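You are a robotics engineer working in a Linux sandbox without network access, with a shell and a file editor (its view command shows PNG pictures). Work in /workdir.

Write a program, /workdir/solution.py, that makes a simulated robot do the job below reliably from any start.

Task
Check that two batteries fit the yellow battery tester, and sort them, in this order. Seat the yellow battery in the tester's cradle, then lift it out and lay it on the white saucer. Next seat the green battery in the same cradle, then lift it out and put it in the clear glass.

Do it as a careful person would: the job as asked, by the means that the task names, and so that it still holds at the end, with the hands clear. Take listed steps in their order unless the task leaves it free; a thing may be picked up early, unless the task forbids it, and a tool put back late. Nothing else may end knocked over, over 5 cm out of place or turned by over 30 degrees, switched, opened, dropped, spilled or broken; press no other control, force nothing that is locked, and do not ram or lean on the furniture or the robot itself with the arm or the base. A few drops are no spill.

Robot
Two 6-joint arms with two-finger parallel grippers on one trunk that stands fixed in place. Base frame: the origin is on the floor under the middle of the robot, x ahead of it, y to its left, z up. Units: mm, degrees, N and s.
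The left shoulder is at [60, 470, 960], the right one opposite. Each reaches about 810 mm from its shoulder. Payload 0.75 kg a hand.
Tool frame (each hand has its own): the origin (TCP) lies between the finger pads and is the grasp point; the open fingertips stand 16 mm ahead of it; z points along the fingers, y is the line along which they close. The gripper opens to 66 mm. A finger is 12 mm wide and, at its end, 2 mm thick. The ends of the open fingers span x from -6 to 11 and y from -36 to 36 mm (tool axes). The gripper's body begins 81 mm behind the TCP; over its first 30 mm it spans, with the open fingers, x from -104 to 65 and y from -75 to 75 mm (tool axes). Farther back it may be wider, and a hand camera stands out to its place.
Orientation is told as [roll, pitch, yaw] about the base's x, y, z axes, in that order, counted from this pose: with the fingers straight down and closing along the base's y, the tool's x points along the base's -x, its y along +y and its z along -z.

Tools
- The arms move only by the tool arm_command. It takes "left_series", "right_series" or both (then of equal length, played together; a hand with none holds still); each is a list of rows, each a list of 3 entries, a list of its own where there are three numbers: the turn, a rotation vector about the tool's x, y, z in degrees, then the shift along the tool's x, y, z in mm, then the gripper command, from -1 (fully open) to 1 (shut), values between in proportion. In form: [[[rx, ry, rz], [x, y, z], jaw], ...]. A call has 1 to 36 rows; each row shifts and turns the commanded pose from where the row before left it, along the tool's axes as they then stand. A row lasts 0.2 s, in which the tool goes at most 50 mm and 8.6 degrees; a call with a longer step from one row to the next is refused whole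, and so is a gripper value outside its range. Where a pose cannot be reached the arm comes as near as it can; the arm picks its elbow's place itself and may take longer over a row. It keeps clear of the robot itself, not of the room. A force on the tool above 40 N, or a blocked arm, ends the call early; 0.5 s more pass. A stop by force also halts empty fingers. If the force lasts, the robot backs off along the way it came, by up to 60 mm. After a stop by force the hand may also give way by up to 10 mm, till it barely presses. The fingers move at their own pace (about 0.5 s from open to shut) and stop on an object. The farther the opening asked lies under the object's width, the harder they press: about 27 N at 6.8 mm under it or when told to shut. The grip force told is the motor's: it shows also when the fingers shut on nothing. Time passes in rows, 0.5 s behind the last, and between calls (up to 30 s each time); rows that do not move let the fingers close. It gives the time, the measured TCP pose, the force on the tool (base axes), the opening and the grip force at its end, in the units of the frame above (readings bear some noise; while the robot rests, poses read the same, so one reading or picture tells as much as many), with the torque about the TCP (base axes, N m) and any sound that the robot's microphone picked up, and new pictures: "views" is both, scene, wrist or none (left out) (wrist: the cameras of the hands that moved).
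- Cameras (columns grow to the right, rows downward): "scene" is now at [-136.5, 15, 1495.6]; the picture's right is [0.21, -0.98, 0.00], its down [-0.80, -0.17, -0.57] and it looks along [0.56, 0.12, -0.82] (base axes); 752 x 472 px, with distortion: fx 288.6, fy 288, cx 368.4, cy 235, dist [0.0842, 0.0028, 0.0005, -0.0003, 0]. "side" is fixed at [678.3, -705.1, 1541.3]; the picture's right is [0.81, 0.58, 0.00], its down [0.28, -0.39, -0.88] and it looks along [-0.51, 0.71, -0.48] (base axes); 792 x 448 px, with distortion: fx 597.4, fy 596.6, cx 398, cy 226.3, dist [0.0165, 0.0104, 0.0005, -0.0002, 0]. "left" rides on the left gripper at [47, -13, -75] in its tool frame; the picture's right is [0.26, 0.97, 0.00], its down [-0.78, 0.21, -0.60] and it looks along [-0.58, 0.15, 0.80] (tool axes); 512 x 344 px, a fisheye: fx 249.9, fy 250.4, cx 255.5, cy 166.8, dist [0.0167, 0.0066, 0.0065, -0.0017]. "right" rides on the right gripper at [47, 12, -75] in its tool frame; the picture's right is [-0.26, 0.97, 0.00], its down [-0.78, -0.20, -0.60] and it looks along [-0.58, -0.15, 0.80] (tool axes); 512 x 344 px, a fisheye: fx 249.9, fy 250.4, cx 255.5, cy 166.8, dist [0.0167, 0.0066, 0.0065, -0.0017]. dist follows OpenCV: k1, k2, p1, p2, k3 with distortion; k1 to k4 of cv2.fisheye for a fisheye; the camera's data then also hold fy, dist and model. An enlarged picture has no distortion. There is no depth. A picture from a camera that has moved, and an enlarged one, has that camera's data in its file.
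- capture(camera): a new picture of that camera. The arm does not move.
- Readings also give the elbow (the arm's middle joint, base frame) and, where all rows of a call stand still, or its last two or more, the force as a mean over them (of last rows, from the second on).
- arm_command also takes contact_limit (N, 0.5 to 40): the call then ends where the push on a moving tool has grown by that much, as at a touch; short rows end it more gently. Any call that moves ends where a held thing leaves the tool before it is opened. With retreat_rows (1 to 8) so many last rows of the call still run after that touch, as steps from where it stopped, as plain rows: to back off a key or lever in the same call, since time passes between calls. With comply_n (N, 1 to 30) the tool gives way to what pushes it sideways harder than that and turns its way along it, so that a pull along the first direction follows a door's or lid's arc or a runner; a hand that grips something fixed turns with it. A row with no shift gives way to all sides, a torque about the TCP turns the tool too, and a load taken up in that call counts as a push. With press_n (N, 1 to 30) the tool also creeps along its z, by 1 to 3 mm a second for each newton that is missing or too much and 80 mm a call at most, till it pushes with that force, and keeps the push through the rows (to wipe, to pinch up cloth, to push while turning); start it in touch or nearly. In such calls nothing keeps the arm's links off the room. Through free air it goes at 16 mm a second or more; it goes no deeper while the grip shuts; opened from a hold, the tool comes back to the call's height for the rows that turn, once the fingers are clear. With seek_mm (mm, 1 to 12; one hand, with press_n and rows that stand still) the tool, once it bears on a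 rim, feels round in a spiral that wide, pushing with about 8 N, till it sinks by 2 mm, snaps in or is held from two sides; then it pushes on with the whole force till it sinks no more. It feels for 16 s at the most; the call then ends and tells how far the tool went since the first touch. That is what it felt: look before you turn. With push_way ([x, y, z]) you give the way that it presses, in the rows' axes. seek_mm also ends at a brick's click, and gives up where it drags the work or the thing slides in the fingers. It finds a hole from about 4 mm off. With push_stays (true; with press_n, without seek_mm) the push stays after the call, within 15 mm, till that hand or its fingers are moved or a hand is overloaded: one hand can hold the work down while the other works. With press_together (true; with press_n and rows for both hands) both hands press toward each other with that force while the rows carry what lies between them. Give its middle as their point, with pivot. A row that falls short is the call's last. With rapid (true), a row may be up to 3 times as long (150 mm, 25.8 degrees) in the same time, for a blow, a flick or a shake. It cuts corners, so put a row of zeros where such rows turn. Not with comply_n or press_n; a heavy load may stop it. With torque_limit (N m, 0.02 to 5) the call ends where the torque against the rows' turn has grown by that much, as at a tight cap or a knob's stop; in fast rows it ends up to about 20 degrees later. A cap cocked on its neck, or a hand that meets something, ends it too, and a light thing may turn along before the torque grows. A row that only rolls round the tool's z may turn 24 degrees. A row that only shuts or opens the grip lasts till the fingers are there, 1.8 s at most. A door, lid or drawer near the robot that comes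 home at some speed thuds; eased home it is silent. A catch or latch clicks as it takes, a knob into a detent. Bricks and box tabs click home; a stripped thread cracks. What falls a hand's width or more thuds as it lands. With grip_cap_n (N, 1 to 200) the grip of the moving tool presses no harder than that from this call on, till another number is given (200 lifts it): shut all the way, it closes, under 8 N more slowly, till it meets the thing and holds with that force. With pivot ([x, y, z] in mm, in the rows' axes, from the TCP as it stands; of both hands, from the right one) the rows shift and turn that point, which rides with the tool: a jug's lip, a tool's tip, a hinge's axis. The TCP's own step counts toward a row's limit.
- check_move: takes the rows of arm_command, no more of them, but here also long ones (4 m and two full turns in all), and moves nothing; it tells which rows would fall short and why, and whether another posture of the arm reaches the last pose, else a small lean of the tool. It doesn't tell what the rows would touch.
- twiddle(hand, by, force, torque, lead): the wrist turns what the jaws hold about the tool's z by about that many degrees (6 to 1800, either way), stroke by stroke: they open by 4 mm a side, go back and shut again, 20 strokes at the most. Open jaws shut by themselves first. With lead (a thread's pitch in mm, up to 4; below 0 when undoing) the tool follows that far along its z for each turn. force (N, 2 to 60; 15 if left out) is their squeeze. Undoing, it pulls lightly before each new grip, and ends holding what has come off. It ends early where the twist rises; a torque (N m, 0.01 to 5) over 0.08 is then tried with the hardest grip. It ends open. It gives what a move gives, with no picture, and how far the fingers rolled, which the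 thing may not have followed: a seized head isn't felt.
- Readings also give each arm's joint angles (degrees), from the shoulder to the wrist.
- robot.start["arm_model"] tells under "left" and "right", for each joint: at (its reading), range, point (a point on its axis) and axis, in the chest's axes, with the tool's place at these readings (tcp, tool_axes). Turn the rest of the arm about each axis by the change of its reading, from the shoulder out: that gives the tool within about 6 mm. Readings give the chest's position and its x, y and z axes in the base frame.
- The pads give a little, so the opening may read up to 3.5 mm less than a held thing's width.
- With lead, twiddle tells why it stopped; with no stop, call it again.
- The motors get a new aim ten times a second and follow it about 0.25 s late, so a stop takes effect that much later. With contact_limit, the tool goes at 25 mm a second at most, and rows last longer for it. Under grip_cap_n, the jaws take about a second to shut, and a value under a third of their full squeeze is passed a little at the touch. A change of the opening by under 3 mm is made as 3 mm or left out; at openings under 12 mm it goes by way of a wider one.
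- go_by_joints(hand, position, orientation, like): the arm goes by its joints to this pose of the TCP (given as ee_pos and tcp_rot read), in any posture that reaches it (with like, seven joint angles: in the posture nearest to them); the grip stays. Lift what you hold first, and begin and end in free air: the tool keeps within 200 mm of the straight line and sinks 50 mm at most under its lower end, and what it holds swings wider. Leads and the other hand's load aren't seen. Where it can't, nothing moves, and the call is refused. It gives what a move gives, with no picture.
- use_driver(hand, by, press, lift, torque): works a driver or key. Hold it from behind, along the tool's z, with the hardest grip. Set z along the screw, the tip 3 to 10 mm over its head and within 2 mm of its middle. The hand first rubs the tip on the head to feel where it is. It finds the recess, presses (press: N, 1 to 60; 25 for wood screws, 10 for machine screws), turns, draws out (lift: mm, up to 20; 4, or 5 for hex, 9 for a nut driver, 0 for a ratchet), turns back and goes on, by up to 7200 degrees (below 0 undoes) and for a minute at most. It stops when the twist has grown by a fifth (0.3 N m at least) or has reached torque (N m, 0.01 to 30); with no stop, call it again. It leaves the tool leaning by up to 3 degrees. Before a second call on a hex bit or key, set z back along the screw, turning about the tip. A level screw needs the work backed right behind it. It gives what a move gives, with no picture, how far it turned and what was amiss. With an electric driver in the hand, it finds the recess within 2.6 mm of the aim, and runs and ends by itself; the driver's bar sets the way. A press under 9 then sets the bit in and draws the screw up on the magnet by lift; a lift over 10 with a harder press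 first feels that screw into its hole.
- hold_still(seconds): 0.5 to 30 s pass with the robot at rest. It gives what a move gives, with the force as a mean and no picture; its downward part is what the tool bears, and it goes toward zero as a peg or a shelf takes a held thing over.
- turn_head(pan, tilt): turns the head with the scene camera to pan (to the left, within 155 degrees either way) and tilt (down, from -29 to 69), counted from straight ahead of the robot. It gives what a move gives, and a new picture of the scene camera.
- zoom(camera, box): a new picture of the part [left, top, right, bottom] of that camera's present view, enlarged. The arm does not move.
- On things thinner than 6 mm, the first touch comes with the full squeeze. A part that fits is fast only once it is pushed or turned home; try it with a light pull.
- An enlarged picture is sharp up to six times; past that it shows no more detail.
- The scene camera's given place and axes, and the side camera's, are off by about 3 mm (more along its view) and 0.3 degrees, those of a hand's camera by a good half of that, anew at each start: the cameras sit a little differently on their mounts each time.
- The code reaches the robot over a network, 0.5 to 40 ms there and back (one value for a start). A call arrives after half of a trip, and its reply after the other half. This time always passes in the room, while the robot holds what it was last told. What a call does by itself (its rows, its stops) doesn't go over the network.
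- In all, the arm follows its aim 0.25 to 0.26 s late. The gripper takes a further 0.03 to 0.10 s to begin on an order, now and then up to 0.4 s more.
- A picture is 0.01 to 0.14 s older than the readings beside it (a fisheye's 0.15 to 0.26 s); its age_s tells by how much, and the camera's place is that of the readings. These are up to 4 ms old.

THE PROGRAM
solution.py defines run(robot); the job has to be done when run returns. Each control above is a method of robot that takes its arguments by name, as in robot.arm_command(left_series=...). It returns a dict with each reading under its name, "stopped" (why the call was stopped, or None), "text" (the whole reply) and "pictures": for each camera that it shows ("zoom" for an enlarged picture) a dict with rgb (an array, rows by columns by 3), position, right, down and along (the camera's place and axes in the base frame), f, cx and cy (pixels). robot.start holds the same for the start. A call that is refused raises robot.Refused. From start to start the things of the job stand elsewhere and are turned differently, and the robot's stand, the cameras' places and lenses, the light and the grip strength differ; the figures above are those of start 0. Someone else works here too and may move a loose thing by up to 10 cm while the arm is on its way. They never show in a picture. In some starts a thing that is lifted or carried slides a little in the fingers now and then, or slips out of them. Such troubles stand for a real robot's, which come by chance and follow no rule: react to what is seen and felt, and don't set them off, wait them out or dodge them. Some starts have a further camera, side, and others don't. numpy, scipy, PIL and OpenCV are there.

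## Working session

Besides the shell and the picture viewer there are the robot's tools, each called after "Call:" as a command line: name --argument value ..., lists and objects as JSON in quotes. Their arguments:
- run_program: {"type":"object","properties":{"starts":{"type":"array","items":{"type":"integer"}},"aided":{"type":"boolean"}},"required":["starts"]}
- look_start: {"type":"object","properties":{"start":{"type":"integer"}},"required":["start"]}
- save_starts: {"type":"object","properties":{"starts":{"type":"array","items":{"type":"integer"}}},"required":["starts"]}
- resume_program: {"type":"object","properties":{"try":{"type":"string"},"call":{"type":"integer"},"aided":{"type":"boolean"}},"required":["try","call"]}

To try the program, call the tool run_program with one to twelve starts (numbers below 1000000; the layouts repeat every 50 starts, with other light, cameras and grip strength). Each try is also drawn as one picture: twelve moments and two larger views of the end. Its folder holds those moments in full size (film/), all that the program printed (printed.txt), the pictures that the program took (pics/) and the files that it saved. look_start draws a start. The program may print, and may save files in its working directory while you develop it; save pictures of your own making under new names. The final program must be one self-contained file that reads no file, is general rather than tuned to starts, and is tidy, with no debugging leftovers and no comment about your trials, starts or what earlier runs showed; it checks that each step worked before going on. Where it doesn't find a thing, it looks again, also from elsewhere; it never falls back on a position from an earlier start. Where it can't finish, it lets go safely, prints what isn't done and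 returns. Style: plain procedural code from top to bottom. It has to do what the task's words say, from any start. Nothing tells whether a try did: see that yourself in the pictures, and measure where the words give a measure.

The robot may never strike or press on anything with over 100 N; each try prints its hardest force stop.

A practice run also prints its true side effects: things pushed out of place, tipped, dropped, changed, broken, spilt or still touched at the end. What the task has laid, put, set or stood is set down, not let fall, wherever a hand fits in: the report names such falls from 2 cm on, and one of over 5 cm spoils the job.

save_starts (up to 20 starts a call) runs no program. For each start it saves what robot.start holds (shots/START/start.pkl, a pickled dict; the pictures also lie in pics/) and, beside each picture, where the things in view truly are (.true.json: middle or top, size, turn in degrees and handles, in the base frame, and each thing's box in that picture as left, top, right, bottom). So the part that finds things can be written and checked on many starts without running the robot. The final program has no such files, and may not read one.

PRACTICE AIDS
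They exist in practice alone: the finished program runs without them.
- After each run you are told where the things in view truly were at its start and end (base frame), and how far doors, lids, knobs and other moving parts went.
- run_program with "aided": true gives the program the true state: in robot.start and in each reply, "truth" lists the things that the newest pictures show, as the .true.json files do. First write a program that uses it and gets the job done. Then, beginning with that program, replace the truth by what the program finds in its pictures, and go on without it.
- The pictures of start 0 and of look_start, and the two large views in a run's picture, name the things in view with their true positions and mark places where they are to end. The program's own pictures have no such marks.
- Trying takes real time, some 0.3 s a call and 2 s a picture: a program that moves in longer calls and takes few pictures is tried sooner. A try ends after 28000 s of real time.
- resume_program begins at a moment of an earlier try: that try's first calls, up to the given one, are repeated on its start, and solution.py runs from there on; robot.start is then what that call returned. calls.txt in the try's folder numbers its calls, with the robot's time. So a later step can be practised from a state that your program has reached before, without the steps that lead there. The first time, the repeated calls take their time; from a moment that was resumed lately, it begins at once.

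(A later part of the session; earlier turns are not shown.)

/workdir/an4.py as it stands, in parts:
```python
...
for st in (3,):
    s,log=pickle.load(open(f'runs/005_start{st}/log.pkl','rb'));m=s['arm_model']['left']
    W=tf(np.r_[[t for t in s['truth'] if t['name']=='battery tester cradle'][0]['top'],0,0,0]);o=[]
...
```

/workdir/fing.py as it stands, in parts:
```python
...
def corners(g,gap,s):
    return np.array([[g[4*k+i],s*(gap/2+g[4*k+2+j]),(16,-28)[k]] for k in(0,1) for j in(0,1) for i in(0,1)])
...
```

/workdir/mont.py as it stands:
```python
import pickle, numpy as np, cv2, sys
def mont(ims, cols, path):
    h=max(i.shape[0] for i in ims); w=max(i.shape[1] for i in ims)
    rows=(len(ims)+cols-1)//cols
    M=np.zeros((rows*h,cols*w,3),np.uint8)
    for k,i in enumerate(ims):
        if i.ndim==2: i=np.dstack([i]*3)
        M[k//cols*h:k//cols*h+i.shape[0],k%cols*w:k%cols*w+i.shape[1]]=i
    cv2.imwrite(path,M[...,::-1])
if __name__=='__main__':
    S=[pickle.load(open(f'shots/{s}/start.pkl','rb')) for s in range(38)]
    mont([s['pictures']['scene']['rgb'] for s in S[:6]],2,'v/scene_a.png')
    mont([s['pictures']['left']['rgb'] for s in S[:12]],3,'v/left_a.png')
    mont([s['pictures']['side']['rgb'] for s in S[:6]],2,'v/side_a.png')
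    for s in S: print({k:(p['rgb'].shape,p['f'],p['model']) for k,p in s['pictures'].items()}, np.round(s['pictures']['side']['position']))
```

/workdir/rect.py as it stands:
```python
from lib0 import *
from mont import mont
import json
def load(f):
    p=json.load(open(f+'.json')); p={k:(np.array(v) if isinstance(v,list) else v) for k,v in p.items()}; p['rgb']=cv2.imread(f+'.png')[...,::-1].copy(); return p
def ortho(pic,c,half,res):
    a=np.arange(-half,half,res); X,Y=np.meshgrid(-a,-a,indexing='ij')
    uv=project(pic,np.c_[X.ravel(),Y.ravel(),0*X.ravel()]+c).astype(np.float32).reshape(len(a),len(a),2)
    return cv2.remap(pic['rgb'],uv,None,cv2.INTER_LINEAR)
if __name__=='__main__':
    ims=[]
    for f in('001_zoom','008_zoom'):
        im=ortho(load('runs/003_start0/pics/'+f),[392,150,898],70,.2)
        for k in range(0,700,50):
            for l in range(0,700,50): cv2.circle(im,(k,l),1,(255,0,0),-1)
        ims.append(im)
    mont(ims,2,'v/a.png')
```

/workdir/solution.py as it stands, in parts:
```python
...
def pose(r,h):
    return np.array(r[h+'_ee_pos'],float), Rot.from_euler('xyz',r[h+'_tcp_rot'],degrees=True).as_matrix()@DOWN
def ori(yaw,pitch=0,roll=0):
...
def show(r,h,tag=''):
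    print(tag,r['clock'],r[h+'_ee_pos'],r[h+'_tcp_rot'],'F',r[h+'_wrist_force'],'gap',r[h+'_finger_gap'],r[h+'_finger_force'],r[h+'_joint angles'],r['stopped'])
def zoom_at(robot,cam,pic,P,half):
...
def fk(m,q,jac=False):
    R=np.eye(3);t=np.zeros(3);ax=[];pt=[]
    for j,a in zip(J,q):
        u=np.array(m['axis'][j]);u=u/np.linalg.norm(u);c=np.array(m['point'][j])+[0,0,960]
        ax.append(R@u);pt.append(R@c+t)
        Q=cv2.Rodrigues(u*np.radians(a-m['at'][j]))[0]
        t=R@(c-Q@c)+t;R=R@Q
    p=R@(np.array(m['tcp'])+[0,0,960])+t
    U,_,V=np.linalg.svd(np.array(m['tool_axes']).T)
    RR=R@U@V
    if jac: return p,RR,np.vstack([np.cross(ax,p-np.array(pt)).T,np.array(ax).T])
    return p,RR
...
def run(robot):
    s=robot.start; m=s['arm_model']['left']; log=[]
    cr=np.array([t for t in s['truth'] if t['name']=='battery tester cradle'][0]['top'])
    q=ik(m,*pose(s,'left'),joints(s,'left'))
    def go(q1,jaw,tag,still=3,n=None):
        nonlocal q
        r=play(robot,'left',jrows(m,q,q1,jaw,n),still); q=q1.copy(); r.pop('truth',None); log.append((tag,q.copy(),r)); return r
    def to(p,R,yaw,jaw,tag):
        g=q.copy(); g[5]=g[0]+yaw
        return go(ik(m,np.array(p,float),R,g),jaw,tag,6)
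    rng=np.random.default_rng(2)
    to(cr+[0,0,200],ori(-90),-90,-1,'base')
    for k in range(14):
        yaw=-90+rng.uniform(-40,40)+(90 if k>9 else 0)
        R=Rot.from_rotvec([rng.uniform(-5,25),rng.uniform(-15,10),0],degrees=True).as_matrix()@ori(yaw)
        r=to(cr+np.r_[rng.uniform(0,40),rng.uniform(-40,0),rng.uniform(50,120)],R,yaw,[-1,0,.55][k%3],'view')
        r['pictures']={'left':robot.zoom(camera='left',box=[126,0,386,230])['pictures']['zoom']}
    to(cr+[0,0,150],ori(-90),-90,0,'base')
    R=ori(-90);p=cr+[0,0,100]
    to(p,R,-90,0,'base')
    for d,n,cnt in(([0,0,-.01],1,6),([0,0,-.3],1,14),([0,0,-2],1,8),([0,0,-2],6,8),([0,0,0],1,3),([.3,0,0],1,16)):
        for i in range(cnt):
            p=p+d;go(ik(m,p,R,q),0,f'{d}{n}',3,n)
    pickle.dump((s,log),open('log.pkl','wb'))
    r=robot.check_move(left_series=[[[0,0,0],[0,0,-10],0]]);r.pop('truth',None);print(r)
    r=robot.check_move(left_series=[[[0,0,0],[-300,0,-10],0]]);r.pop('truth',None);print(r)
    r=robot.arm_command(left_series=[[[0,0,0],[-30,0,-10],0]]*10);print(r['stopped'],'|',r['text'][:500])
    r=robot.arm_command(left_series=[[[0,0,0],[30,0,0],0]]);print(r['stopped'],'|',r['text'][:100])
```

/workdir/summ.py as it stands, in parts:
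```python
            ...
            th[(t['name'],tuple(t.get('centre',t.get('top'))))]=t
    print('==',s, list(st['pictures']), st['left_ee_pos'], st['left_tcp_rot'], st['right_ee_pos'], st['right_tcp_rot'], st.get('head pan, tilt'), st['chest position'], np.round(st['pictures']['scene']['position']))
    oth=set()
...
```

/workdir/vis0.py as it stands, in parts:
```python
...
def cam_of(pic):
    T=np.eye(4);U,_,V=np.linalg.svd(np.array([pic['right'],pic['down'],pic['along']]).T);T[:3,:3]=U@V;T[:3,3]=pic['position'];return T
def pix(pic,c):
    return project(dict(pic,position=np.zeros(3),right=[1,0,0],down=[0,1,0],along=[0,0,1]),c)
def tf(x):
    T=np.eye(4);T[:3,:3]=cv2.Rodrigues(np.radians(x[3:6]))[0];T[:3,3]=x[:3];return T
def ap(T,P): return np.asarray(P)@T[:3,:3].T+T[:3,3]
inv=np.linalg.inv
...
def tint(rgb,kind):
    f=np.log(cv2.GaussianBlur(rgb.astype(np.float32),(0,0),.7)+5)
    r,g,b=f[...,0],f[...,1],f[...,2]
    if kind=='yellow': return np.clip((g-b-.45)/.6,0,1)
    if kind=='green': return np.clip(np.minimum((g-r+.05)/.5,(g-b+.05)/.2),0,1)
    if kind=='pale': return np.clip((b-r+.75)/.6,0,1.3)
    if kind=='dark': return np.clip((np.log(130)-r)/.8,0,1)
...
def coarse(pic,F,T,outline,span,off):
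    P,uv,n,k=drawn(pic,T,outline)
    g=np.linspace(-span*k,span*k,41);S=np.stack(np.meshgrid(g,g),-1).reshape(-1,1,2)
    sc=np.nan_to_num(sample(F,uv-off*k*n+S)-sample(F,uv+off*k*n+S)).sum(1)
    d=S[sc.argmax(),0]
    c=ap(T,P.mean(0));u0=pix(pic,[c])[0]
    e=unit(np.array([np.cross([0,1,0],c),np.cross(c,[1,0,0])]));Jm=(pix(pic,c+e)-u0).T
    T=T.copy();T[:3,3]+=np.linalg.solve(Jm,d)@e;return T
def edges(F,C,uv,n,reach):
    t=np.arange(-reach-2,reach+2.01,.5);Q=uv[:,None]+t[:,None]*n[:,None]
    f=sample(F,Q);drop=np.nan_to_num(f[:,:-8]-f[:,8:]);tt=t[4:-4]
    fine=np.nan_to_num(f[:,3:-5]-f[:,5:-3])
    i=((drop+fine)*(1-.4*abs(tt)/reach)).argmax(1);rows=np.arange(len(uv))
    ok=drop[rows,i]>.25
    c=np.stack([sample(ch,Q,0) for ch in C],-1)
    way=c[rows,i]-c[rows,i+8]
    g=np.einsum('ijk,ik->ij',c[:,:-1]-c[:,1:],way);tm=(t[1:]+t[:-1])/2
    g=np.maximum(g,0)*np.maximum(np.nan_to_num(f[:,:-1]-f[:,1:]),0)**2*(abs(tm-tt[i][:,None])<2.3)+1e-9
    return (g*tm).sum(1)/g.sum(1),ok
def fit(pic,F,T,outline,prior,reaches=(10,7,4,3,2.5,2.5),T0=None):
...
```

View /workdir/v/a.png

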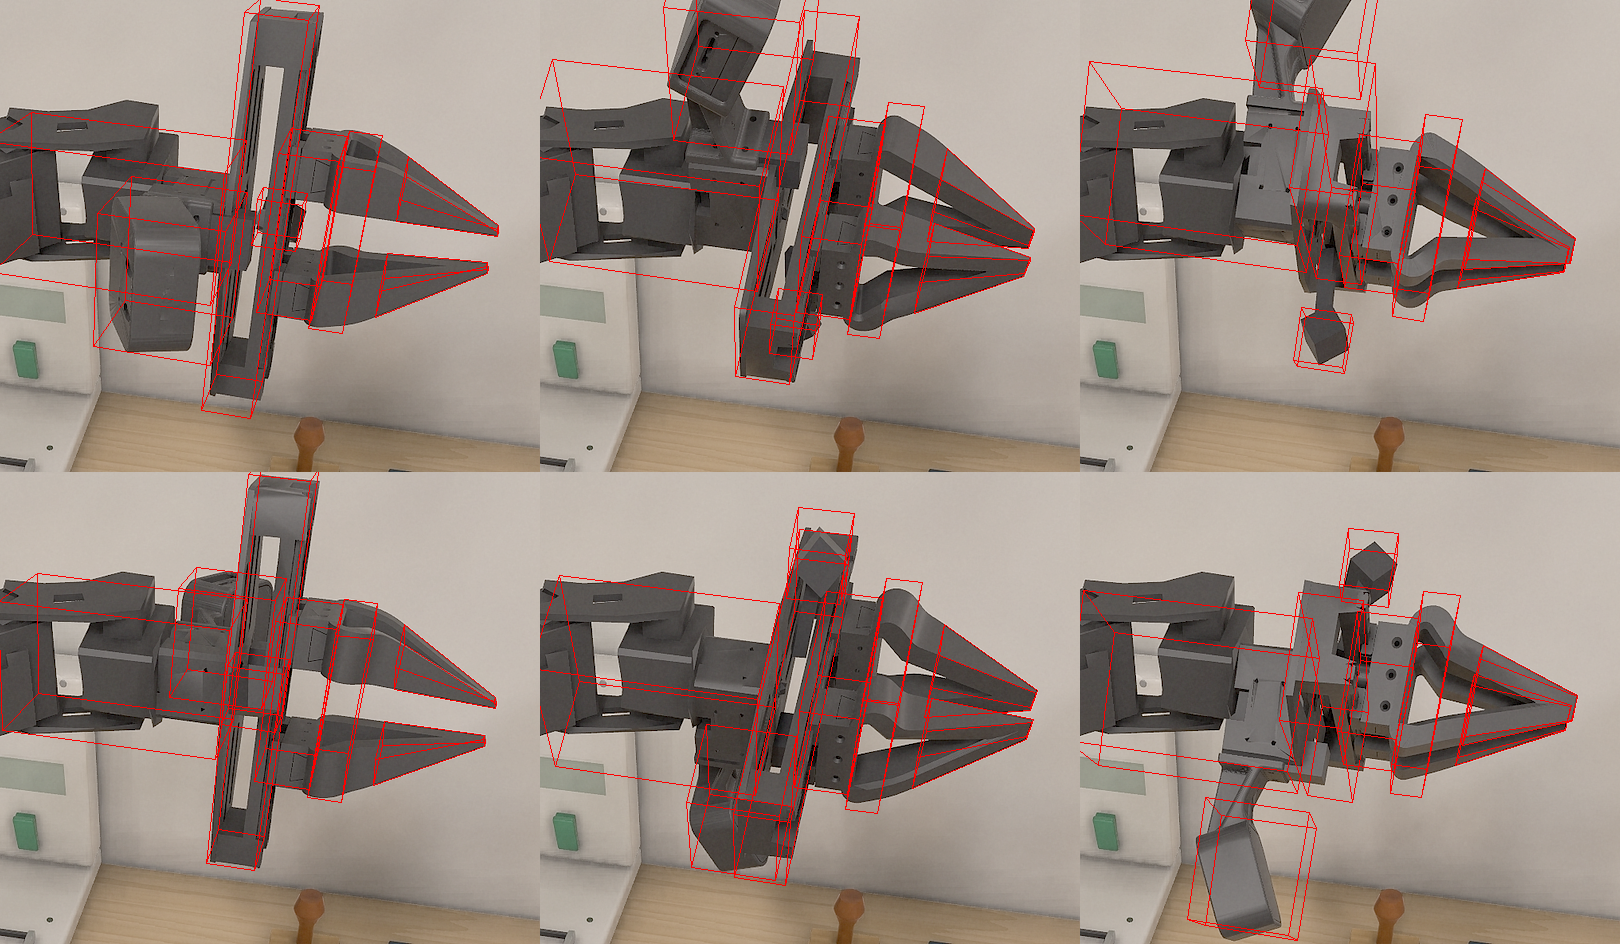

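```bash
cd /workdir && cat > an5.py <<'E'
from vis0 import *
from rect import load,ortho
from mont import mont
L=lambda f:load('runs/003_start0/pics/'+f+'_zoom')
ims=[]
def circ(im,pic,T,r,z,col):
    a=np.linspace(0,6.283,40)
    for u in pix(pic,ap(T,np.c_[r*np.cos(a),r*np.sin(a),z+0*a])):cv2.circle(im,tuple(np.round(u*1.5+.25).astype(int)),1,col,-1)
def ring(eye,rs=((35,1),(32,-1)),z=92):
    a=np.linspace(0,6.283,60);N=np.c_[np.cos(a),np.sin(a),0*a]
    return np.vstack([N*r+[0,0,z] for r,s in rs]),np.vstack([N*s for r,s in rs])
for f in('003','010'):
    pic=L(f);F=tint(pic['rgb'],'pale');T=inv(cam_of(pic))@tf([331,260,880,0,0,0]);T=coarse(pic,F,T,ring,12,1.5);T,q=fit(pic,F,T,ring,[1,1,.01,.01,.01,.01]);print(q['share'],q['r'][:60].mean(),q['r'][60:].mean())
    im=cv2.resize(pic['rgb'],None,fx=1.5,fy=1.5);circ(im,pic,T,35,92,(255,0,0));circ(im,pic,T,32,92,(255,0,0));circ(im,pic,T,27,0,(0,0,255));circ(im,pic,T,25,12,(0,255,0));ims.append(im[:,300:830])
pic=L('011');F=tint(pic['rgb'],'pale');T=inv(cam_of(pic))@tf([412,-39,880,0,0,0]);o=lambda e:ring(e,((70,1),),17.5);T=coarse(pic,F,T,o,12,1.5);T,q=fit(pic,F,T,o,[1,1,.01,.01,.01,.01]);print(q['share'],q['r'].mean())
im=cv2.resize(pic['rgb'],None,fx=1.5,fy=1.5);circ(im,pic,T,70,17.5,(255,0,0));circ(im,pic,T,41,8,(0,0,255));ims.append(cv2.resize(im[50:600,250:950],(530,416)))
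for f,c in(('005',[232,-56,887]),('006',[272,142,887]),('013',[272,142,887])):
    im=ortho(L(f),c,35,70/530)
    for k in np.arange(0,530,530/14):
        for l in np.arange(0,530,530/14): cv2.circle(im,(int(k),int(l)),1,(255,0,0),-1)
    ims.append(im)
mont(ims,3,'v/a.png')
E
python3 an5.py
```

```text
0.6 -1.116959984497092 -0.478668217291283
0.4083333333333333 -0.6795882383472165 0.0066373432647966555
0.6166666666666667 -0.9645660286674874
```

View /workdir/v/a.png

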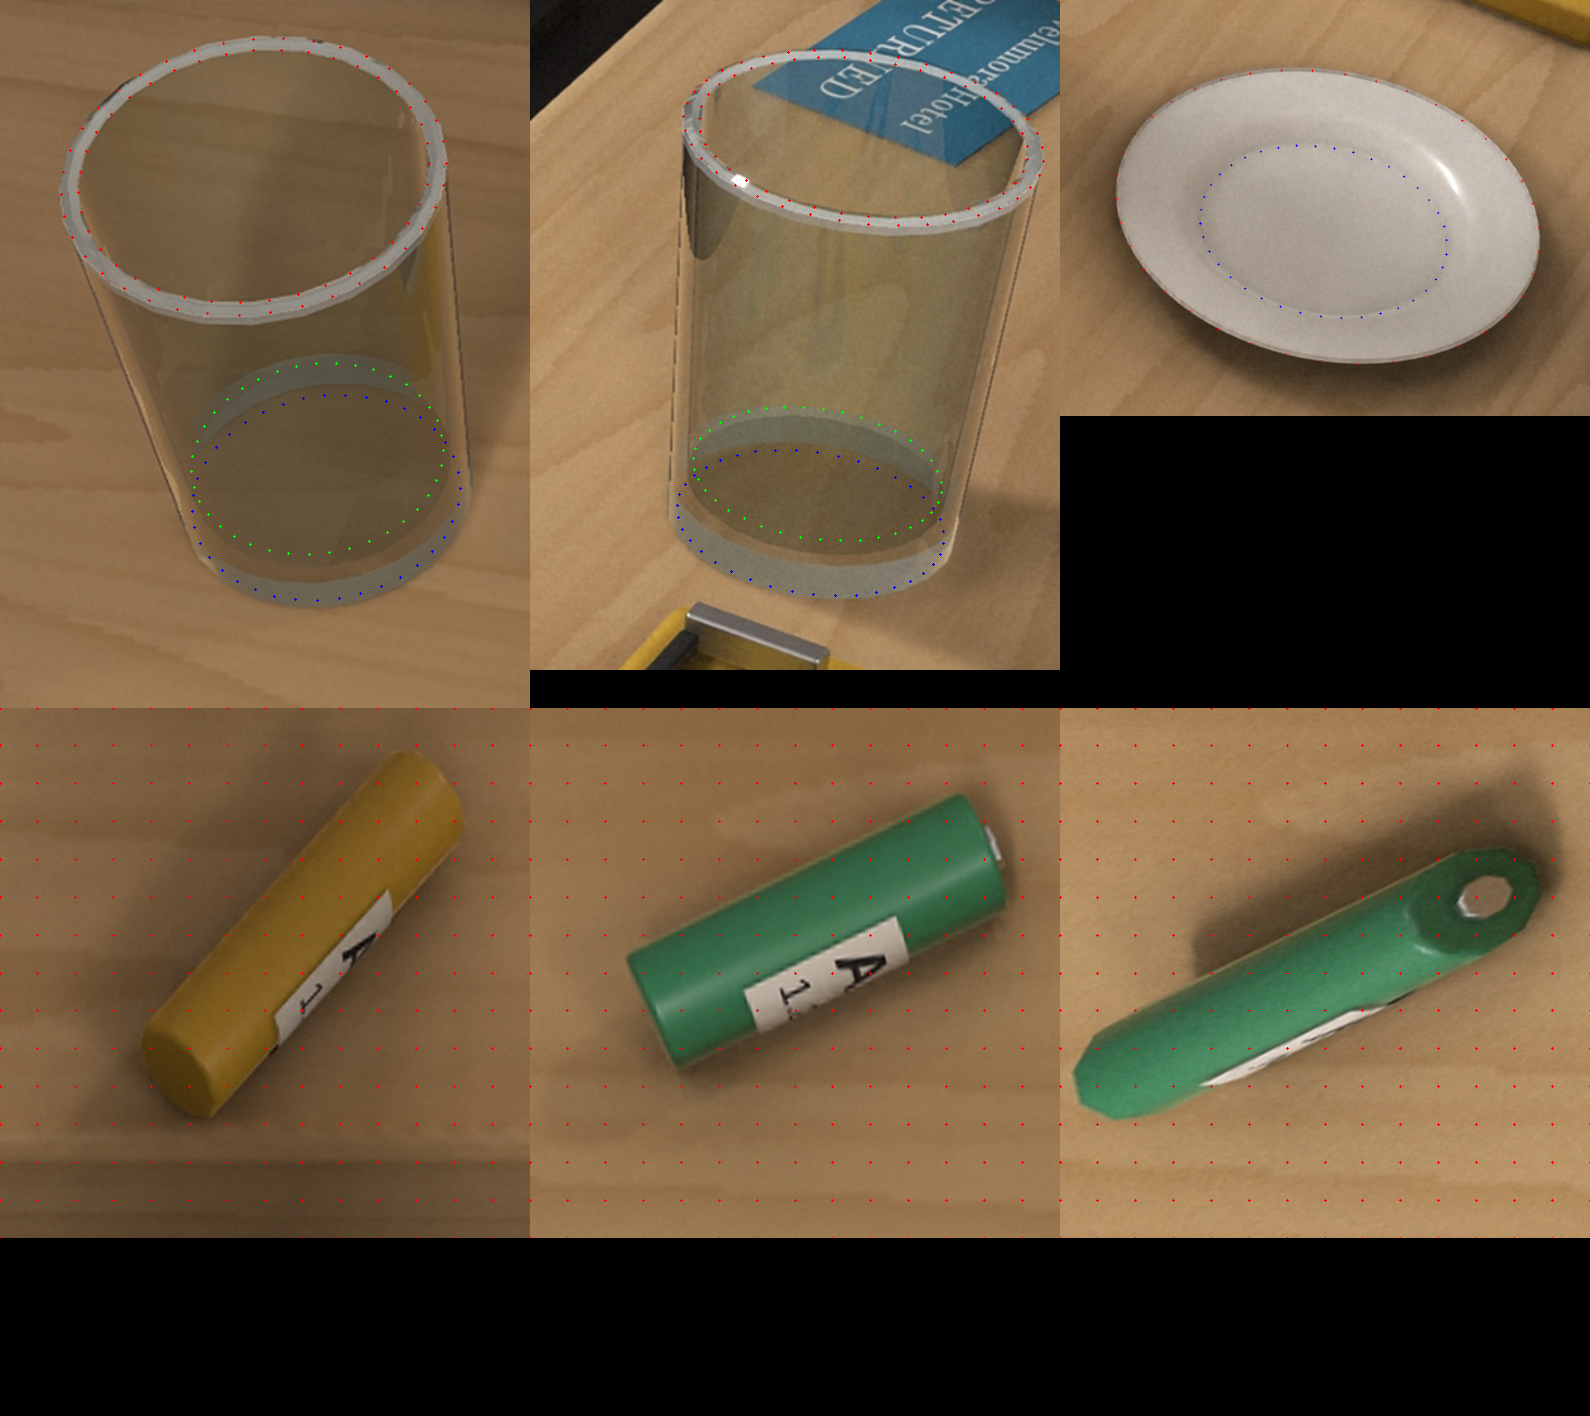

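```bash
cd /workdir && cat > core.py <<'E'
"""Seat two batteries in the tester in turn, then put the yellow one on the saucer and the green one in the glass.

The head camera finds the things. Their outlines are then fitted in enlarged pictures, and one Kalman filter keeps
their poses together with the errors of the joints and of the cameras' mounts. Lengths are in mm, angles in degrees,
and a pose is a 4 x 4 matrix.
"""
from itertools import product
from types import SimpleNamespace

import cv2
import numpy as np
from numpy.linalg import inv, norm
from scipy.ndimage import map_coordinates
from scipy.spatial.transform import Rotation

HANDS = ("left", "right")
BATTERIES = ("yellow battery", "green battery")
STATES = HANDS + BATTERIES + ("tester", "saucer", "glass", "scene camera", "left camera", "right camera")
JOINTS = [0, 1, 3, 4, 5, 6]
ELBOW = 2

COUNTER = 880.0
SEARCH_AREA = ((160, 620), (-340, 560))
BATTERY_RADIUS, BATTERY_HALF = 6.9, 24.2
GLASS_HEIGHT, GLASS_FLOOR, GLASS_RIM, GLASS_FLOOR_RADIUS, GLASS_WALL = 92.0, 12.0, 33.6, 25.5, 3.6
SAUCER_RADII, SAUCER_HEIGHTS = (0, 40, 48, 70), (8, 8, 15, 18)

# The tester's parts about the middle of the cradle's floor: middle, half size, rounding, edge directions, yellow or not.
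TESTER_PARTS = (
    ((37.9, 0, -9), (60, 45, 9), 4.9, (0, 1), 1),
    ((12, 0, 2.1), (2, 26, 2.1), 1.5, (1,), -1),
    ((-12, 0, 2.1), (2, 26, 2.1), 1.5, (1,), -1),
    ((0, 30.9, 7), (14, 3, 0.1), 0, (0,), -1),
    ((0, -30.9, 7), (14, 3, 0.1), 0, (0,), -1),
    ((40, 0, 1.9), (8, 17, 1.9), 1, (0, 1), -1),
    ((75, 0, 0.2), (12, 32, 0.1), 0, (0, 1), -1),
)
TESTER_HEIGHT, RAIL_HEIGHT = 18.0, 4.0

# Sections of a finger in the tool frame: z, x from and to, y from and to (counted from half the opening).
FINGER = ((16, -1.3, 8.6, -0.15, 1.5), (-28, -17.5, 17.2, 4.3, 21.3), (-39, -22, 20, 5, 25), (-46, -31, 31, 4, 26),
          (-58, -30, 30, 4, 26))
# Boxes round the rail, the two camera housings and the wrist, in the tool frame.
HAND_BODY = (((-32, -78, -100), (14, 78, -76)), ((-108, -24, -135), (-55, 24, -92)), ((44, -24, -94), (66, 24, -72)),
             ((-40, -28, -200), (22, 28, -100)))
GRIP_POINT = np.array([3.5, 0, 12])
FINGERS_DOWN = np.diag([-1.0, 1, -1, 1])
APPROACH_GAP, RELEASE_GAP = 26.0, 18.5
WRIST_REACH, LEAST_ELBOW = 597.0, 22.0
FRICTION = np.array([0.15, 1.0, 0.35, 0.1, 0.2, 0.15])


# ---------------------------------------------------------------- geometry

def pose(shift=(0, 0, 0), turn=(0, 0, 0)):
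    matrix = np.eye(4)
    matrix[:3, :3] = cv2.Rodrigues(np.radians(np.array(turn, float)))[0]
    matrix[:3, 3] = shift
    return matrix


def twist(matrix):
    """Shift and rotation vector of a pose."""
    return np.r_[matrix[:3, 3], Rotation.from_matrix(matrix[:3, :3]).as_rotvec(degrees=True)]


def apply(matrix, points):
    return np.asarray(points, float) @ matrix[:3, :3].T + matrix[:3, 3]


def unit(vectors):
    return vectors / (norm(vectors, axis=-1, keepdims=True) + 1e-12)


def raised(matrix, height):
    return pose((0, 0, height)) @ matrix


def box_corners(low, high):
    return np.array([(x, y, z) for z in (low[2], high[2]) for y in (low[1], high[1]) for x in (low[0], high[0])], float)


def fill(corners, counts):
    """A grid of points through the solid with these eight corners."""
    x, y, z = (np.linspace((1, 0), (0, 1), count) for count in counts)
    return np.einsum("ak,bj,ci,kjid->abcd", z, y, x, corners.reshape(2, 2, 2, 3)).reshape(-1, 3)


def finger_solids(gap, sections=FINGER):
    return [np.array([(x, side * (gap / 2 + y), z) for z, *bounds in pair for y in bounds[2:] for x in bounds[:2]])
            for pair in zip(sections, sections[1:]) for side in (1, -1)]


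def hand_points(gap):
    fingers = finger_solids(gap)
    return np.vstack([fill(solid, (3, 2, 30)) for solid in fingers[:2]] + [fill(solid, (3, 2, 3)) for solid in fingers[2:]]
                     + [fill(box_corners(*box), (3, 7, 3)) for box in HAND_BODY])


def battery_points():
    angles = np.radians(np.arange(0, 360, 30))
    return np.array([(x, 7 * np.cos(a), 7 * np.sin(a)) for x in (-25, 0, 25) for a in angles])


# ---------------------------------------------------------------- outlines: points and outward normals, seen from an eye

def solid_outline(corners, rounding, directions, eye):
    points, normals = [], []
    for direction, index in product(directions, range(8)):
        if index >> direction & 1:
            continue
        first, last = corners[index], corners[index | 1 << direction]
        normal = unit(np.cross(last - first, first - eye))
        depths = (corners - first) @ normal
        if depths.max() > 1e-6 and depths.min() < -1e-6:
            continue
        normal = -normal * np.sign(depths.sum())
        inset = 1.3 * unit(last - first)
        edge = np.linspace(first + inset, last - inset, int(norm(last - first) / 2.4))
        points.append(edge + rounding * normal)
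        normals.append(np.tile(normal, (len(edge), 1)))
    return np.vstack(points), np.vstack(normals)


def ring_outline(radius, height, thickness, sides, eye):
    angles = np.radians(np.arange(0, 360, 5))
    radial = np.c_[np.cos(angles), np.sin(angles), 0 * angles]
    circle = radius * radial + (0, 0, height)
    normals = unit(np.cross(circle - eye, np.cross((0, 0, 1), radial)))
    return [(circle + side * thickness / 2 * normals, side * normals) for side in sides]


def battery_outline(eye):
    axis = np.array([1.0, 0, 0])
    toward = unit(eye * (0, 1, 1))
    across = np.cross(axis, toward)
    grazing = np.arccos(min(1, BATTERY_RADIUS / norm(eye[1:])))
    pieces = []
    for side in (1, -1):
        normal = np.cos(grazing) * toward + side * np.sin(grazing) * across
        line = np.outer(np.linspace(2 - BATTERY_HALF, BATTERY_HALF - 2, 20), axis)
        pieces.append((line + BATTERY_RADIUS * normal, np.tile(normal, (20, 1))))
        angles = np.linspace(-1.1, 1.1, 10) + (np.pi if side * eye[0] > BATTERY_HALF else 0)
        radial = np.outer(np.cos(angles), toward) + np.outer(np.sin(angles), across)
        arc = side * BATTERY_HALF * axis + (BATTERY_RADIUS - 0.3) * radial
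        normals = unit(np.cross(np.cross(axis, radial), arc - eye))
        pieces.append((arc, normals * np.sign(side * normals[:, :1])))
    return pieces


def outline(name, eye, gap=0):
    if name == "tester":
        pieces = []
        for middle, half, rounding, directions, sign in TESTER_PARTS:
            inner = np.array(half) - rounding
            points, normals = solid_outline(box_corners(middle - inner, middle + inner), rounding, directions, eye)
            pieces.append((points, sign * normals))
    elif name == "glass":
        pieces = ring_outline(GLASS_RIM, GLASS_HEIGHT - 0.8, GLASS_WALL, (1, -1), eye)
    elif name == "saucer":
        pieces = ring_outline(SAUCER_RADII[-1] - 0.7, SAUCER_HEIGHTS[-1] - 1, 2, (1,), eye)
    elif name == "fingers":
        pieces = [solid_outline(solid, 0, (0, 2), eye) for solid in finger_solids(gap, FINGER[:2])]
        pieces = [(points[points[:, 2] > -20], normals[points[:, 2] > -20]) for points, normals in pieces]
    else:
        pieces = battery_outline(eye)
    return np.vstack([points for points, _ in pieces]), np.vstack([normals for _, normals in pieces])


# ---------------------------------------------------------------- pictures

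def told_pose(picture):
    matrix = pose(picture["position"])
    matrix[:3, :3] = Rotation.from_matrix(np.c_[picture["right"], picture["down"], picture["along"]]).as_matrix()
    return matrix


def pixels(picture, points):
    """Where points that are given in the camera's frame show in its picture."""
    flat = points[:, :2] / np.maximum(points[:, 2:], 1)
    radius = norm(flat, axis=1, keepdims=True) + 1e-9
    if picture.get("model") == "fisheye":
        angle = np.arctan(radius)
        flat = flat * angle / radius * np.polyval([*picture["dist"][::-1], 1], angle ** 2)
    elif picture.get("model") == "radial":
        flat = flat * np.polyval([picture["dist"][1], picture["dist"][0], 1], radius ** 2)
    return flat * (picture["f"], picture.get("fy", picture["f"])) + (picture["cx"], picture["cy"])


def sample(image, places, outside=np.nan):
    return map_coordinates(image, [places[..., 1], places[..., 0]], order=1, cval=outside)


def likeness(rgb, name):
    """How much each pixel has the thing's colour: about 1 on the thing and 0 on the counter."""
    red, green, blue = cv2.split(np.log(cv2.GaussianBlur(rgb.astype(np.float32), (0, 0), 0.7) + 5))
    if name in ("tester", "yellow battery"):
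        return np.clip((green - blue - 0.4) / 0.6, 0, 1.1)
    if name == "green battery":
        return np.clip(np.minimum((green - red + 0.15) / 0.6, (green - blue + 0.05) / 0.2), 0, 1)
    if name == "fingers":
        return np.clip((np.log(130) - red) / 0.8, 0, 1)
    return np.clip(1.2 - abs(blue - red + 0.1) / 0.5, 0, 1) * np.clip((red - np.log(45)) / 0.6, 0, 1)


def drawn_outline(picture, view, name, gap):
    """The outline's points, their pixels, their normals in the picture and the pixels to a millimetre."""
    points, normals = outline(name, inv(view)[:3, 3], gap)
    places = pixels(picture, apply(view, points))
    outward = pixels(picture, apply(view, points + normals)) - places
    return points, places, unit(outward), np.median(norm(outward, axis=1))


def slide_outline(picture, colour, view, name, gap, span):
    """The view, shifted across the line of sight to where the outline matches best."""
    points, places, outward, scale = drawn_outline(picture, view, name, gap)
    steps = np.linspace(-span, span, 2 * int(span) + 1) * scale
    shifts = np.array(list(product(steps, steps)))[:, None]
    contrast = sample(colour, places - 1.7 * scale * outward + shifts) - sample(colour, places + 1.7 * scale * outward + shifts)
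    shift = shifts[np.nan_to_num(contrast).sum(axis=1).argmax(), 0]
    middle = apply(view, points.mean(axis=0))
    ways = unit(np.array([np.cross((0, 1, 0), middle), np.cross(middle, (1, 0, 0))]))
    rates = pixels(picture, middle + ways) - pixels(picture, middle[None])
    return pose(np.linalg.solve(rates.T, shift) @ ways) @ view


def find_edges(colour, channels, places, outward, reach):
    """How far out from each place the thing's colour ends, and whether it does."""
    steps = np.arange(-reach - 2, reach + 2.01, 0.5)
    lines = places[:, None] + steps[:, None] * outward[:, None]
    profile = sample(colour, lines)
    drop = np.nan_to_num(profile[:, :-8] - profile[:, 8:])
    steep = np.nan_to_num(profile[:, 3:-5] - profile[:, 5:-3])
    best = ((drop + steep) * (1 - 0.4 * abs(steps[4:-4]) / reach)).argmax(axis=1)
    rows = np.arange(len(places))
    shades = np.stack([sample(channel, lines, 0) for channel in channels], axis=-1)
    change = np.einsum("ijk,ik->ij", np.diff(shades, axis=1), shades[rows, best + 8] - shades[rows, best])
    between = steps[:-1] + 0.25
    near = abs(between - steps[best + 4][:, None]) < 2.3
    weights = np.maximum(change, 0) * np.maximum(np.nan_to_num(-np.diff(profile)), 0) ** 2 * near + 1e-9
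    return weights @ between / weights.sum(axis=1), drop[rows, best] > 0.22


def fit_outline(picture, colour, expected, spread, name, gap):
    """Fit the thing's pose near the expected view: its change, the covariance left and the share of edges that agree."""
    span = np.clip(4 * np.sqrt(np.linalg.eigvalsh(spread[:3, :3])[-1]), 4, 25)
    change = np.r_[twist(inv(expected) @ slide_outline(picture, colour, expected, name, gap, span)), 0]
    channels = cv2.split(cv2.GaussianBlur(picture["rgb"].astype(np.float32), (0, 0), 0.6))
    # The seventh unknown is how far blur puts all edges out of place.
    prior = np.diag([0.0] * 6 + [4.0])
    prior[:6, :6] = inv(spread)
    for reach in (3, 2, 1.2, 0.8, 0.8):
        points, places, outward, scale = drawn_outline(picture, expected @ pose(change[:3], change[3:6]), name, gap)
        reach = max(2.5, round(reach * scale))
        offsets, found = find_edges(colour, channels, places, outward, reach)
        for _ in range(3):
            trials = change + np.vstack([np.zeros(7), 0.01 * np.eye(7)])
            misses = np.array([((pixels(picture, apply(expected @ pose(trial[:3], trial[3:6]), points)) - places)
                                * outward).sum(axis=1) + trial[6] - offsets for trial in trials])
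            slopes = 100 * (misses[1:] - misses[0])
            weights = found / (1 + (5 * misses[0] / reach) ** 2)
            information = slopes * weights @ slopes.T + prior
            change = change - np.linalg.solve(information, slopes @ (weights * misses[0]) + prior @ change)
    agree = found & (abs(misses[0]) < max(1.2, 0.45 * scale))
    shown = np.isfinite(sample(colour, places + 2 * outward) + sample(colour, places - 2 * outward))
    return change[:6], inv(information)[:6, :6], agree.sum() / max(shown.sum(), 0.4 * len(points))


# ---------------------------------------------------------------- the arms' kinematics

def chain(model, joints):
    """The tool's pose in the chest's frame, and a point on each joint's axis with its direction."""
    moved, points, axes = np.eye(4), [], []
    for index, angle in zip(JOINTS, joints):
        axis, point = unit(np.array(model["axis"][index])), np.array(model["point"][index])
        points.append(apply(moved, point))
        axes.append(moved[:3, :3] @ axis)
        turn = pose(turn=axis * (angle - model["at"][index]))
        turn[:3, 3] = point - turn[:3, :3] @ point
        moved = moved @ turn
    return moved, np.array(points), np.array(axes)


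def forward(arm, joints):
    return arm.chest @ chain(arm.model, joints)[0] @ arm.tool


def inverse(arm, target, guess):
    joints, target = np.array(guess, float), inv(arm.chest) @ target
    for _ in range(40):
        moved, points, axes = chain(arm.model, joints)
        tool = moved @ arm.tool
        error = np.r_[target[:3, 3] - tool[:3, 3], 200 * np.radians(twist(target @ inv(tool))[3:])]
        if norm(error) < 0.01:
            break
        slopes = np.c_[np.cross(axes, tool[:3, 3] - points), 200 * axes]
        step = np.degrees(np.linalg.solve(slopes @ slopes.T + 4 * np.eye(6), slopes @ error))
        joints += step / max(1, abs(step).max() / 25)
        joints[ELBOW] = max(joints[ELBOW], 15)
    return joints


def posture(arm, target):
    """The true joint angles for a tool pose, with the elbow up and the forearm untwisted."""
    moved, points, axes = chain(arm.model, (0, 20, 70, 0, 80, 0))
    outward = target[:3, 3] - apply(arm.chest, points[1])
    waist = np.degrees(np.arctan2(outward[1], outward[0])) * np.sign(axes[0, 2])
    joints = np.array([waist, 20, 70, 0, 80, 0])
    turn = inv(forward(arm, joints)) @ target
    joints[5] = np.degrees(np.arctan2(turn[1, 0], turn[0, 0])) * np.sign(axes[5] @ (moved @ arm.tool)[:3, 2])
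    joints = inverse(arm, target, joints)
    joints[5] = (joints[5] + 180) % 360 - 180
    return joints


def read_pose(reply, hand):
    matrix = pose(reply[hand + "_ee_pos"])
    matrix[:3, :3] = Rotation.from_euler("xyz", reply[hand + "_tcp_rot"], degrees=True).as_matrix()
    return matrix @ FINGERS_DOWN


# ---------------------------------------------------------------- what is known of the arms, the cameras and the things

def slot(name):
    return slice(6 * STATES.index(name), 6 * STATES.index(name) + 6)


def doubt(world, name, deviations):
    world.covariance[slot(name), slot(name)] += np.diag(np.square(deviations))


def assume(world, name, frame, deviations):
    world.frames[name] = frame
    world.covariance[slot(name), :] = world.covariance[:, slot(name)] = 0
    doubt(world, name, deviations)


def new_world(robot):
    start = robot.start
    world = SimpleNamespace(robot=robot, arms={}, frames={}, holder={}, lenses=dict(start["pictures"]),
                            covariance=np.zeros((6 * len(STATES), 6 * len(STATES))))
    for hand in HANDS:
        model = start["arm_model"][hand]
        arm = SimpleNamespace(model=model, chest=pose(start["chest position"]), tool=pose(model["tcp"]),
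                              errors=np.zeros(6), rising=FRICTION.copy(), falling=-FRICTION,
                              gap=start[hand + "_finger_gap"], asked_gap=start[hand + "_finger_gap"])
        arm.tool[:3, :3] = Rotation.from_matrix(np.array(model["tool_axes"]).T).as_matrix()
        arm.shoulder = apply(arm.chest, model["point"][1])
        arm.wrist = apply(inv(arm.tool), model["point"][5])
        arm.joints = inverse(arm, read_pose(start, hand), np.array(start[hand + "_joint angles"])[JOINTS])
        arm.aim = arm.joints.copy()
        world.arms[hand] = arm
        doubt(world, hand, (1.2, 1, 1, 2.5, 2, 2.5))
        mount = inv(read_pose(start, hand)) @ told_pose(start["pictures"][hand])
        assume(world, hand + " camera", mount, (2, 2, 3, 0.2, 0.2, 0.2))
    return world


def tool_pose(world, hand, change=0):
    arm = world.arms[hand]
    return forward(arm, arm.joints + arm.errors + change)


def frame_of(world, name, change):
    return world.frames[name] @ pose(*change[slot(name)].reshape(2, 3))


def camera_pose(world, camera, change):
    mount = told_pose(world.lenses[camera]) if camera == "scene" else tool_pose(world, camera, change[slot(camera)])
    return mount @ frame_of(world, camera + " camera", change)


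def view_of(world, camera, name, change=np.zeros(6 * len(STATES))):
    """The thing's pose in the camera's frame, if the estimate were changed by so much."""
    if name == "fingers":
        return inv(frame_of(world, camera + " camera", change))
    if name in world.holder:
        return inv(frame_of(world, camera + " camera", change)) @ frame_of(world, name, change)
    view = inv(camera_pose(world, camera, change))
    return view if name == "room" else view @ frame_of(world, name, change)


def hidden_pixels(world, picture, camera, name):
    """Where the hands or a held battery cover the thing."""
    solids = []
    for hand, arm in world.arms.items():
        parts = finger_solids(arm.gap) if name != "fingers" else []
        parts += [apply(world.frames[held], battery_points()) for held in world.holder
                  if world.holder[held] == hand and held != name]
        if camera == "scene":
            parts += [box_corners(*box) for box in HAND_BODY]
        if camera in ("scene", hand):
            view = view_of(world, camera, "room") @ tool_pose(world, hand)
            solids += [apply(view, part) for part in parts]
    mask = np.zeros(picture["rgb"].shape[:2], np.uint8)
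    for solid in solids:
        if solid[:, 2].min() > 1:
            cv2.fillConvexPoly(mask, cv2.convexHull(np.round(pixels(picture, solid)).astype(np.int32)), 1)
    return cv2.dilate(mask, np.ones((5, 5))) > 0


def measure(world, picture, camera, name):
    """Correct the estimate by the thing's outline in this picture; False if the thing is not where it is expected."""
    expected = view_of(world, camera, name)
    size = len(world.covariance)
    slopes = np.zeros((6, size))
    for state in {camera, camera + " camera", name} & set(STATES):
        for index in range(size)[slot(state)]:
            slopes[:, index] = 100 * twist(inv(expected) @ view_of(world, camera, name, 0.01 * np.eye(size)[index]))
    eye = inv(expected)[:3, 3]
    depth_doubt, turn_doubt = {"tester": (0.003, 0.25), "fingers": (0.002, 0.2)}.get(name, (0.008, 0.8))
    spread = slopes @ world.covariance @ slopes.T + np.diag([0.25 ** 2] * 3 + [turn_doubt ** 2] * 3)
    spread[:3, :3] += np.outer(eye, eye) * depth_doubt ** 2
    colour = likeness(picture["rgb"], name)
    colour[hidden_pixels(world, picture, camera, name)] = np.nan
    gap = world.arms[camera].gap if camera in HANDS else 0
    change, left_over, share = fit_outline(picture, colour, expected, spread, name, gap)
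    if share < 0.5 or change @ inv(spread) @ change > 40:
        return False
    gain = world.covariance @ slopes.T @ inv(spread)
    world.covariance -= gain @ (spread - left_over) @ gain.T
    correction = gain @ change
    for hand, arm in world.arms.items():
        arm.errors = arm.errors + correction[slot(hand)]
    for state in world.frames:
        world.frames[state] = frame_of(world, state, correction)
    return True


def enlarge(world, camera, points):
    """An enlarged picture of these points (given in the camera's frame), at most six times."""
    lens = world.lenses[camera]
    size = np.array(lens["rgb"].shape[1::-1])
    places = np.clip(pixels(lens, points), 0, size)
    half = np.clip(np.ptp(places, axis=0) / 2 + (20 if camera in HANDS else 4), size / 12, size / 2)
    middle = np.clip((places.min(axis=0) + places.max(axis=0)) / 2, half, size - half)
    box = [int(round(edge)) for edge in (*(middle - half), *(middle + half))]
    return world.robot.zoom(camera=camera, box=box)["pictures"]["zoom"]


def look(world, camera, *names):
    """Measure these things in one picture; tells for each whether it was seen where it is expected."""
    gap = world.arms[camera].gap if camera in HANDS else 0
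    views = [view_of(world, camera, name) for name in names]
    points = [apply(view, outline(name, inv(view)[:3, 3], gap)[0]) for name, view in zip(names, views)]
    picture = enlarge(world, camera, np.vstack(points))
    return [measure(world, picture, camera, name) for name in names]


# ---------------------------------------------------------------- finding things with the head camera

def face_counter(world, aside=0):
    way = np.r_[np.mean(SEARCH_AREA, axis=1), COUNTER] - world.lenses["scene"]["position"]
    pan, tilt = np.degrees([np.arctan2(way[1], way[0]), np.arctan2(-way[2], norm(way[:2]))])
    world.lenses["scene"] = world.robot.turn_head(pan=float(pan + aside), tilt=float(tilt))["pictures"]["scene"]
    assume(world, "scene camera", np.eye(4), (3, 3, 6, 0.35, 0.35, 0.35))


def likely_places(world, picture, name):
    """The poses on the counter at which the picture looks most like the thing, best first."""
    foot, level, turns = {"tester": (TESTER_HEIGHT, TESTER_HEIGHT, range(0, 360, 5)), "glass": (0, GLASS_HEIGHT, [0]),
                          "saucer": (0, SAUCER_HEIGHTS[-1], [0])}.get(name, (BATTERY_RADIUS, BATTERY_RADIUS, range(0, 180, 10)))
    room = view_of(world, "scene", "room")
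    colour = likeness(picture["rgb"], name)
    colour[hidden_pixels(world, picture, "scene", name)] = 0
    if name == "yellow battery":
        middle, half = np.array(TESTER_PARTS[0][:2])
        body = pixels(picture, apply(view_of(world, "scene", "tester"), box_corners(middle - half - 1, middle + half + 1)))
        cv2.fillConvexPoly(colour, cv2.convexHull(body.astype(np.int32)), 0)
    x, y = np.meshgrid(np.arange(*SEARCH_AREA[0]), np.arange(*SEARCH_AREA[1]), indexing="ij")
    plane = np.c_[x.ravel(), y.ravel(), np.full(x.size, COUNTER + level)]
    from_above = sample(colour, pixels(picture, apply(room, plane)), 0).reshape(x.shape)
    scores = []
    for turn in turns:
        points, normals = (apply(pose(turn=(0, 0, turn)), part) for part in outline(name, np.array([1.0, 1, 2000])))
        radius = int(abs(points[:, :2]).max()) + 8
        kernel = np.zeros((2 * radius + 1, 2 * radius + 1), np.float32)
        for offset, weight in ((-1.8, 1), (2 if name == "tester" else 4, -1)):
            cells = np.round(points + offset * normals).astype(int) + radius
            np.add.at(kernel, (cells[:, 0], cells[:, 1]), weight / len(points))
        scores.append(cv2.filter2D(from_above, -1, kernel, borderType=cv2.BORDER_CONSTANT))
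    best, best_turn = np.max(scores, axis=0), np.argmax(scores, axis=0)
    places = []
    while len(places) < 3 and best.max() > 0.2:
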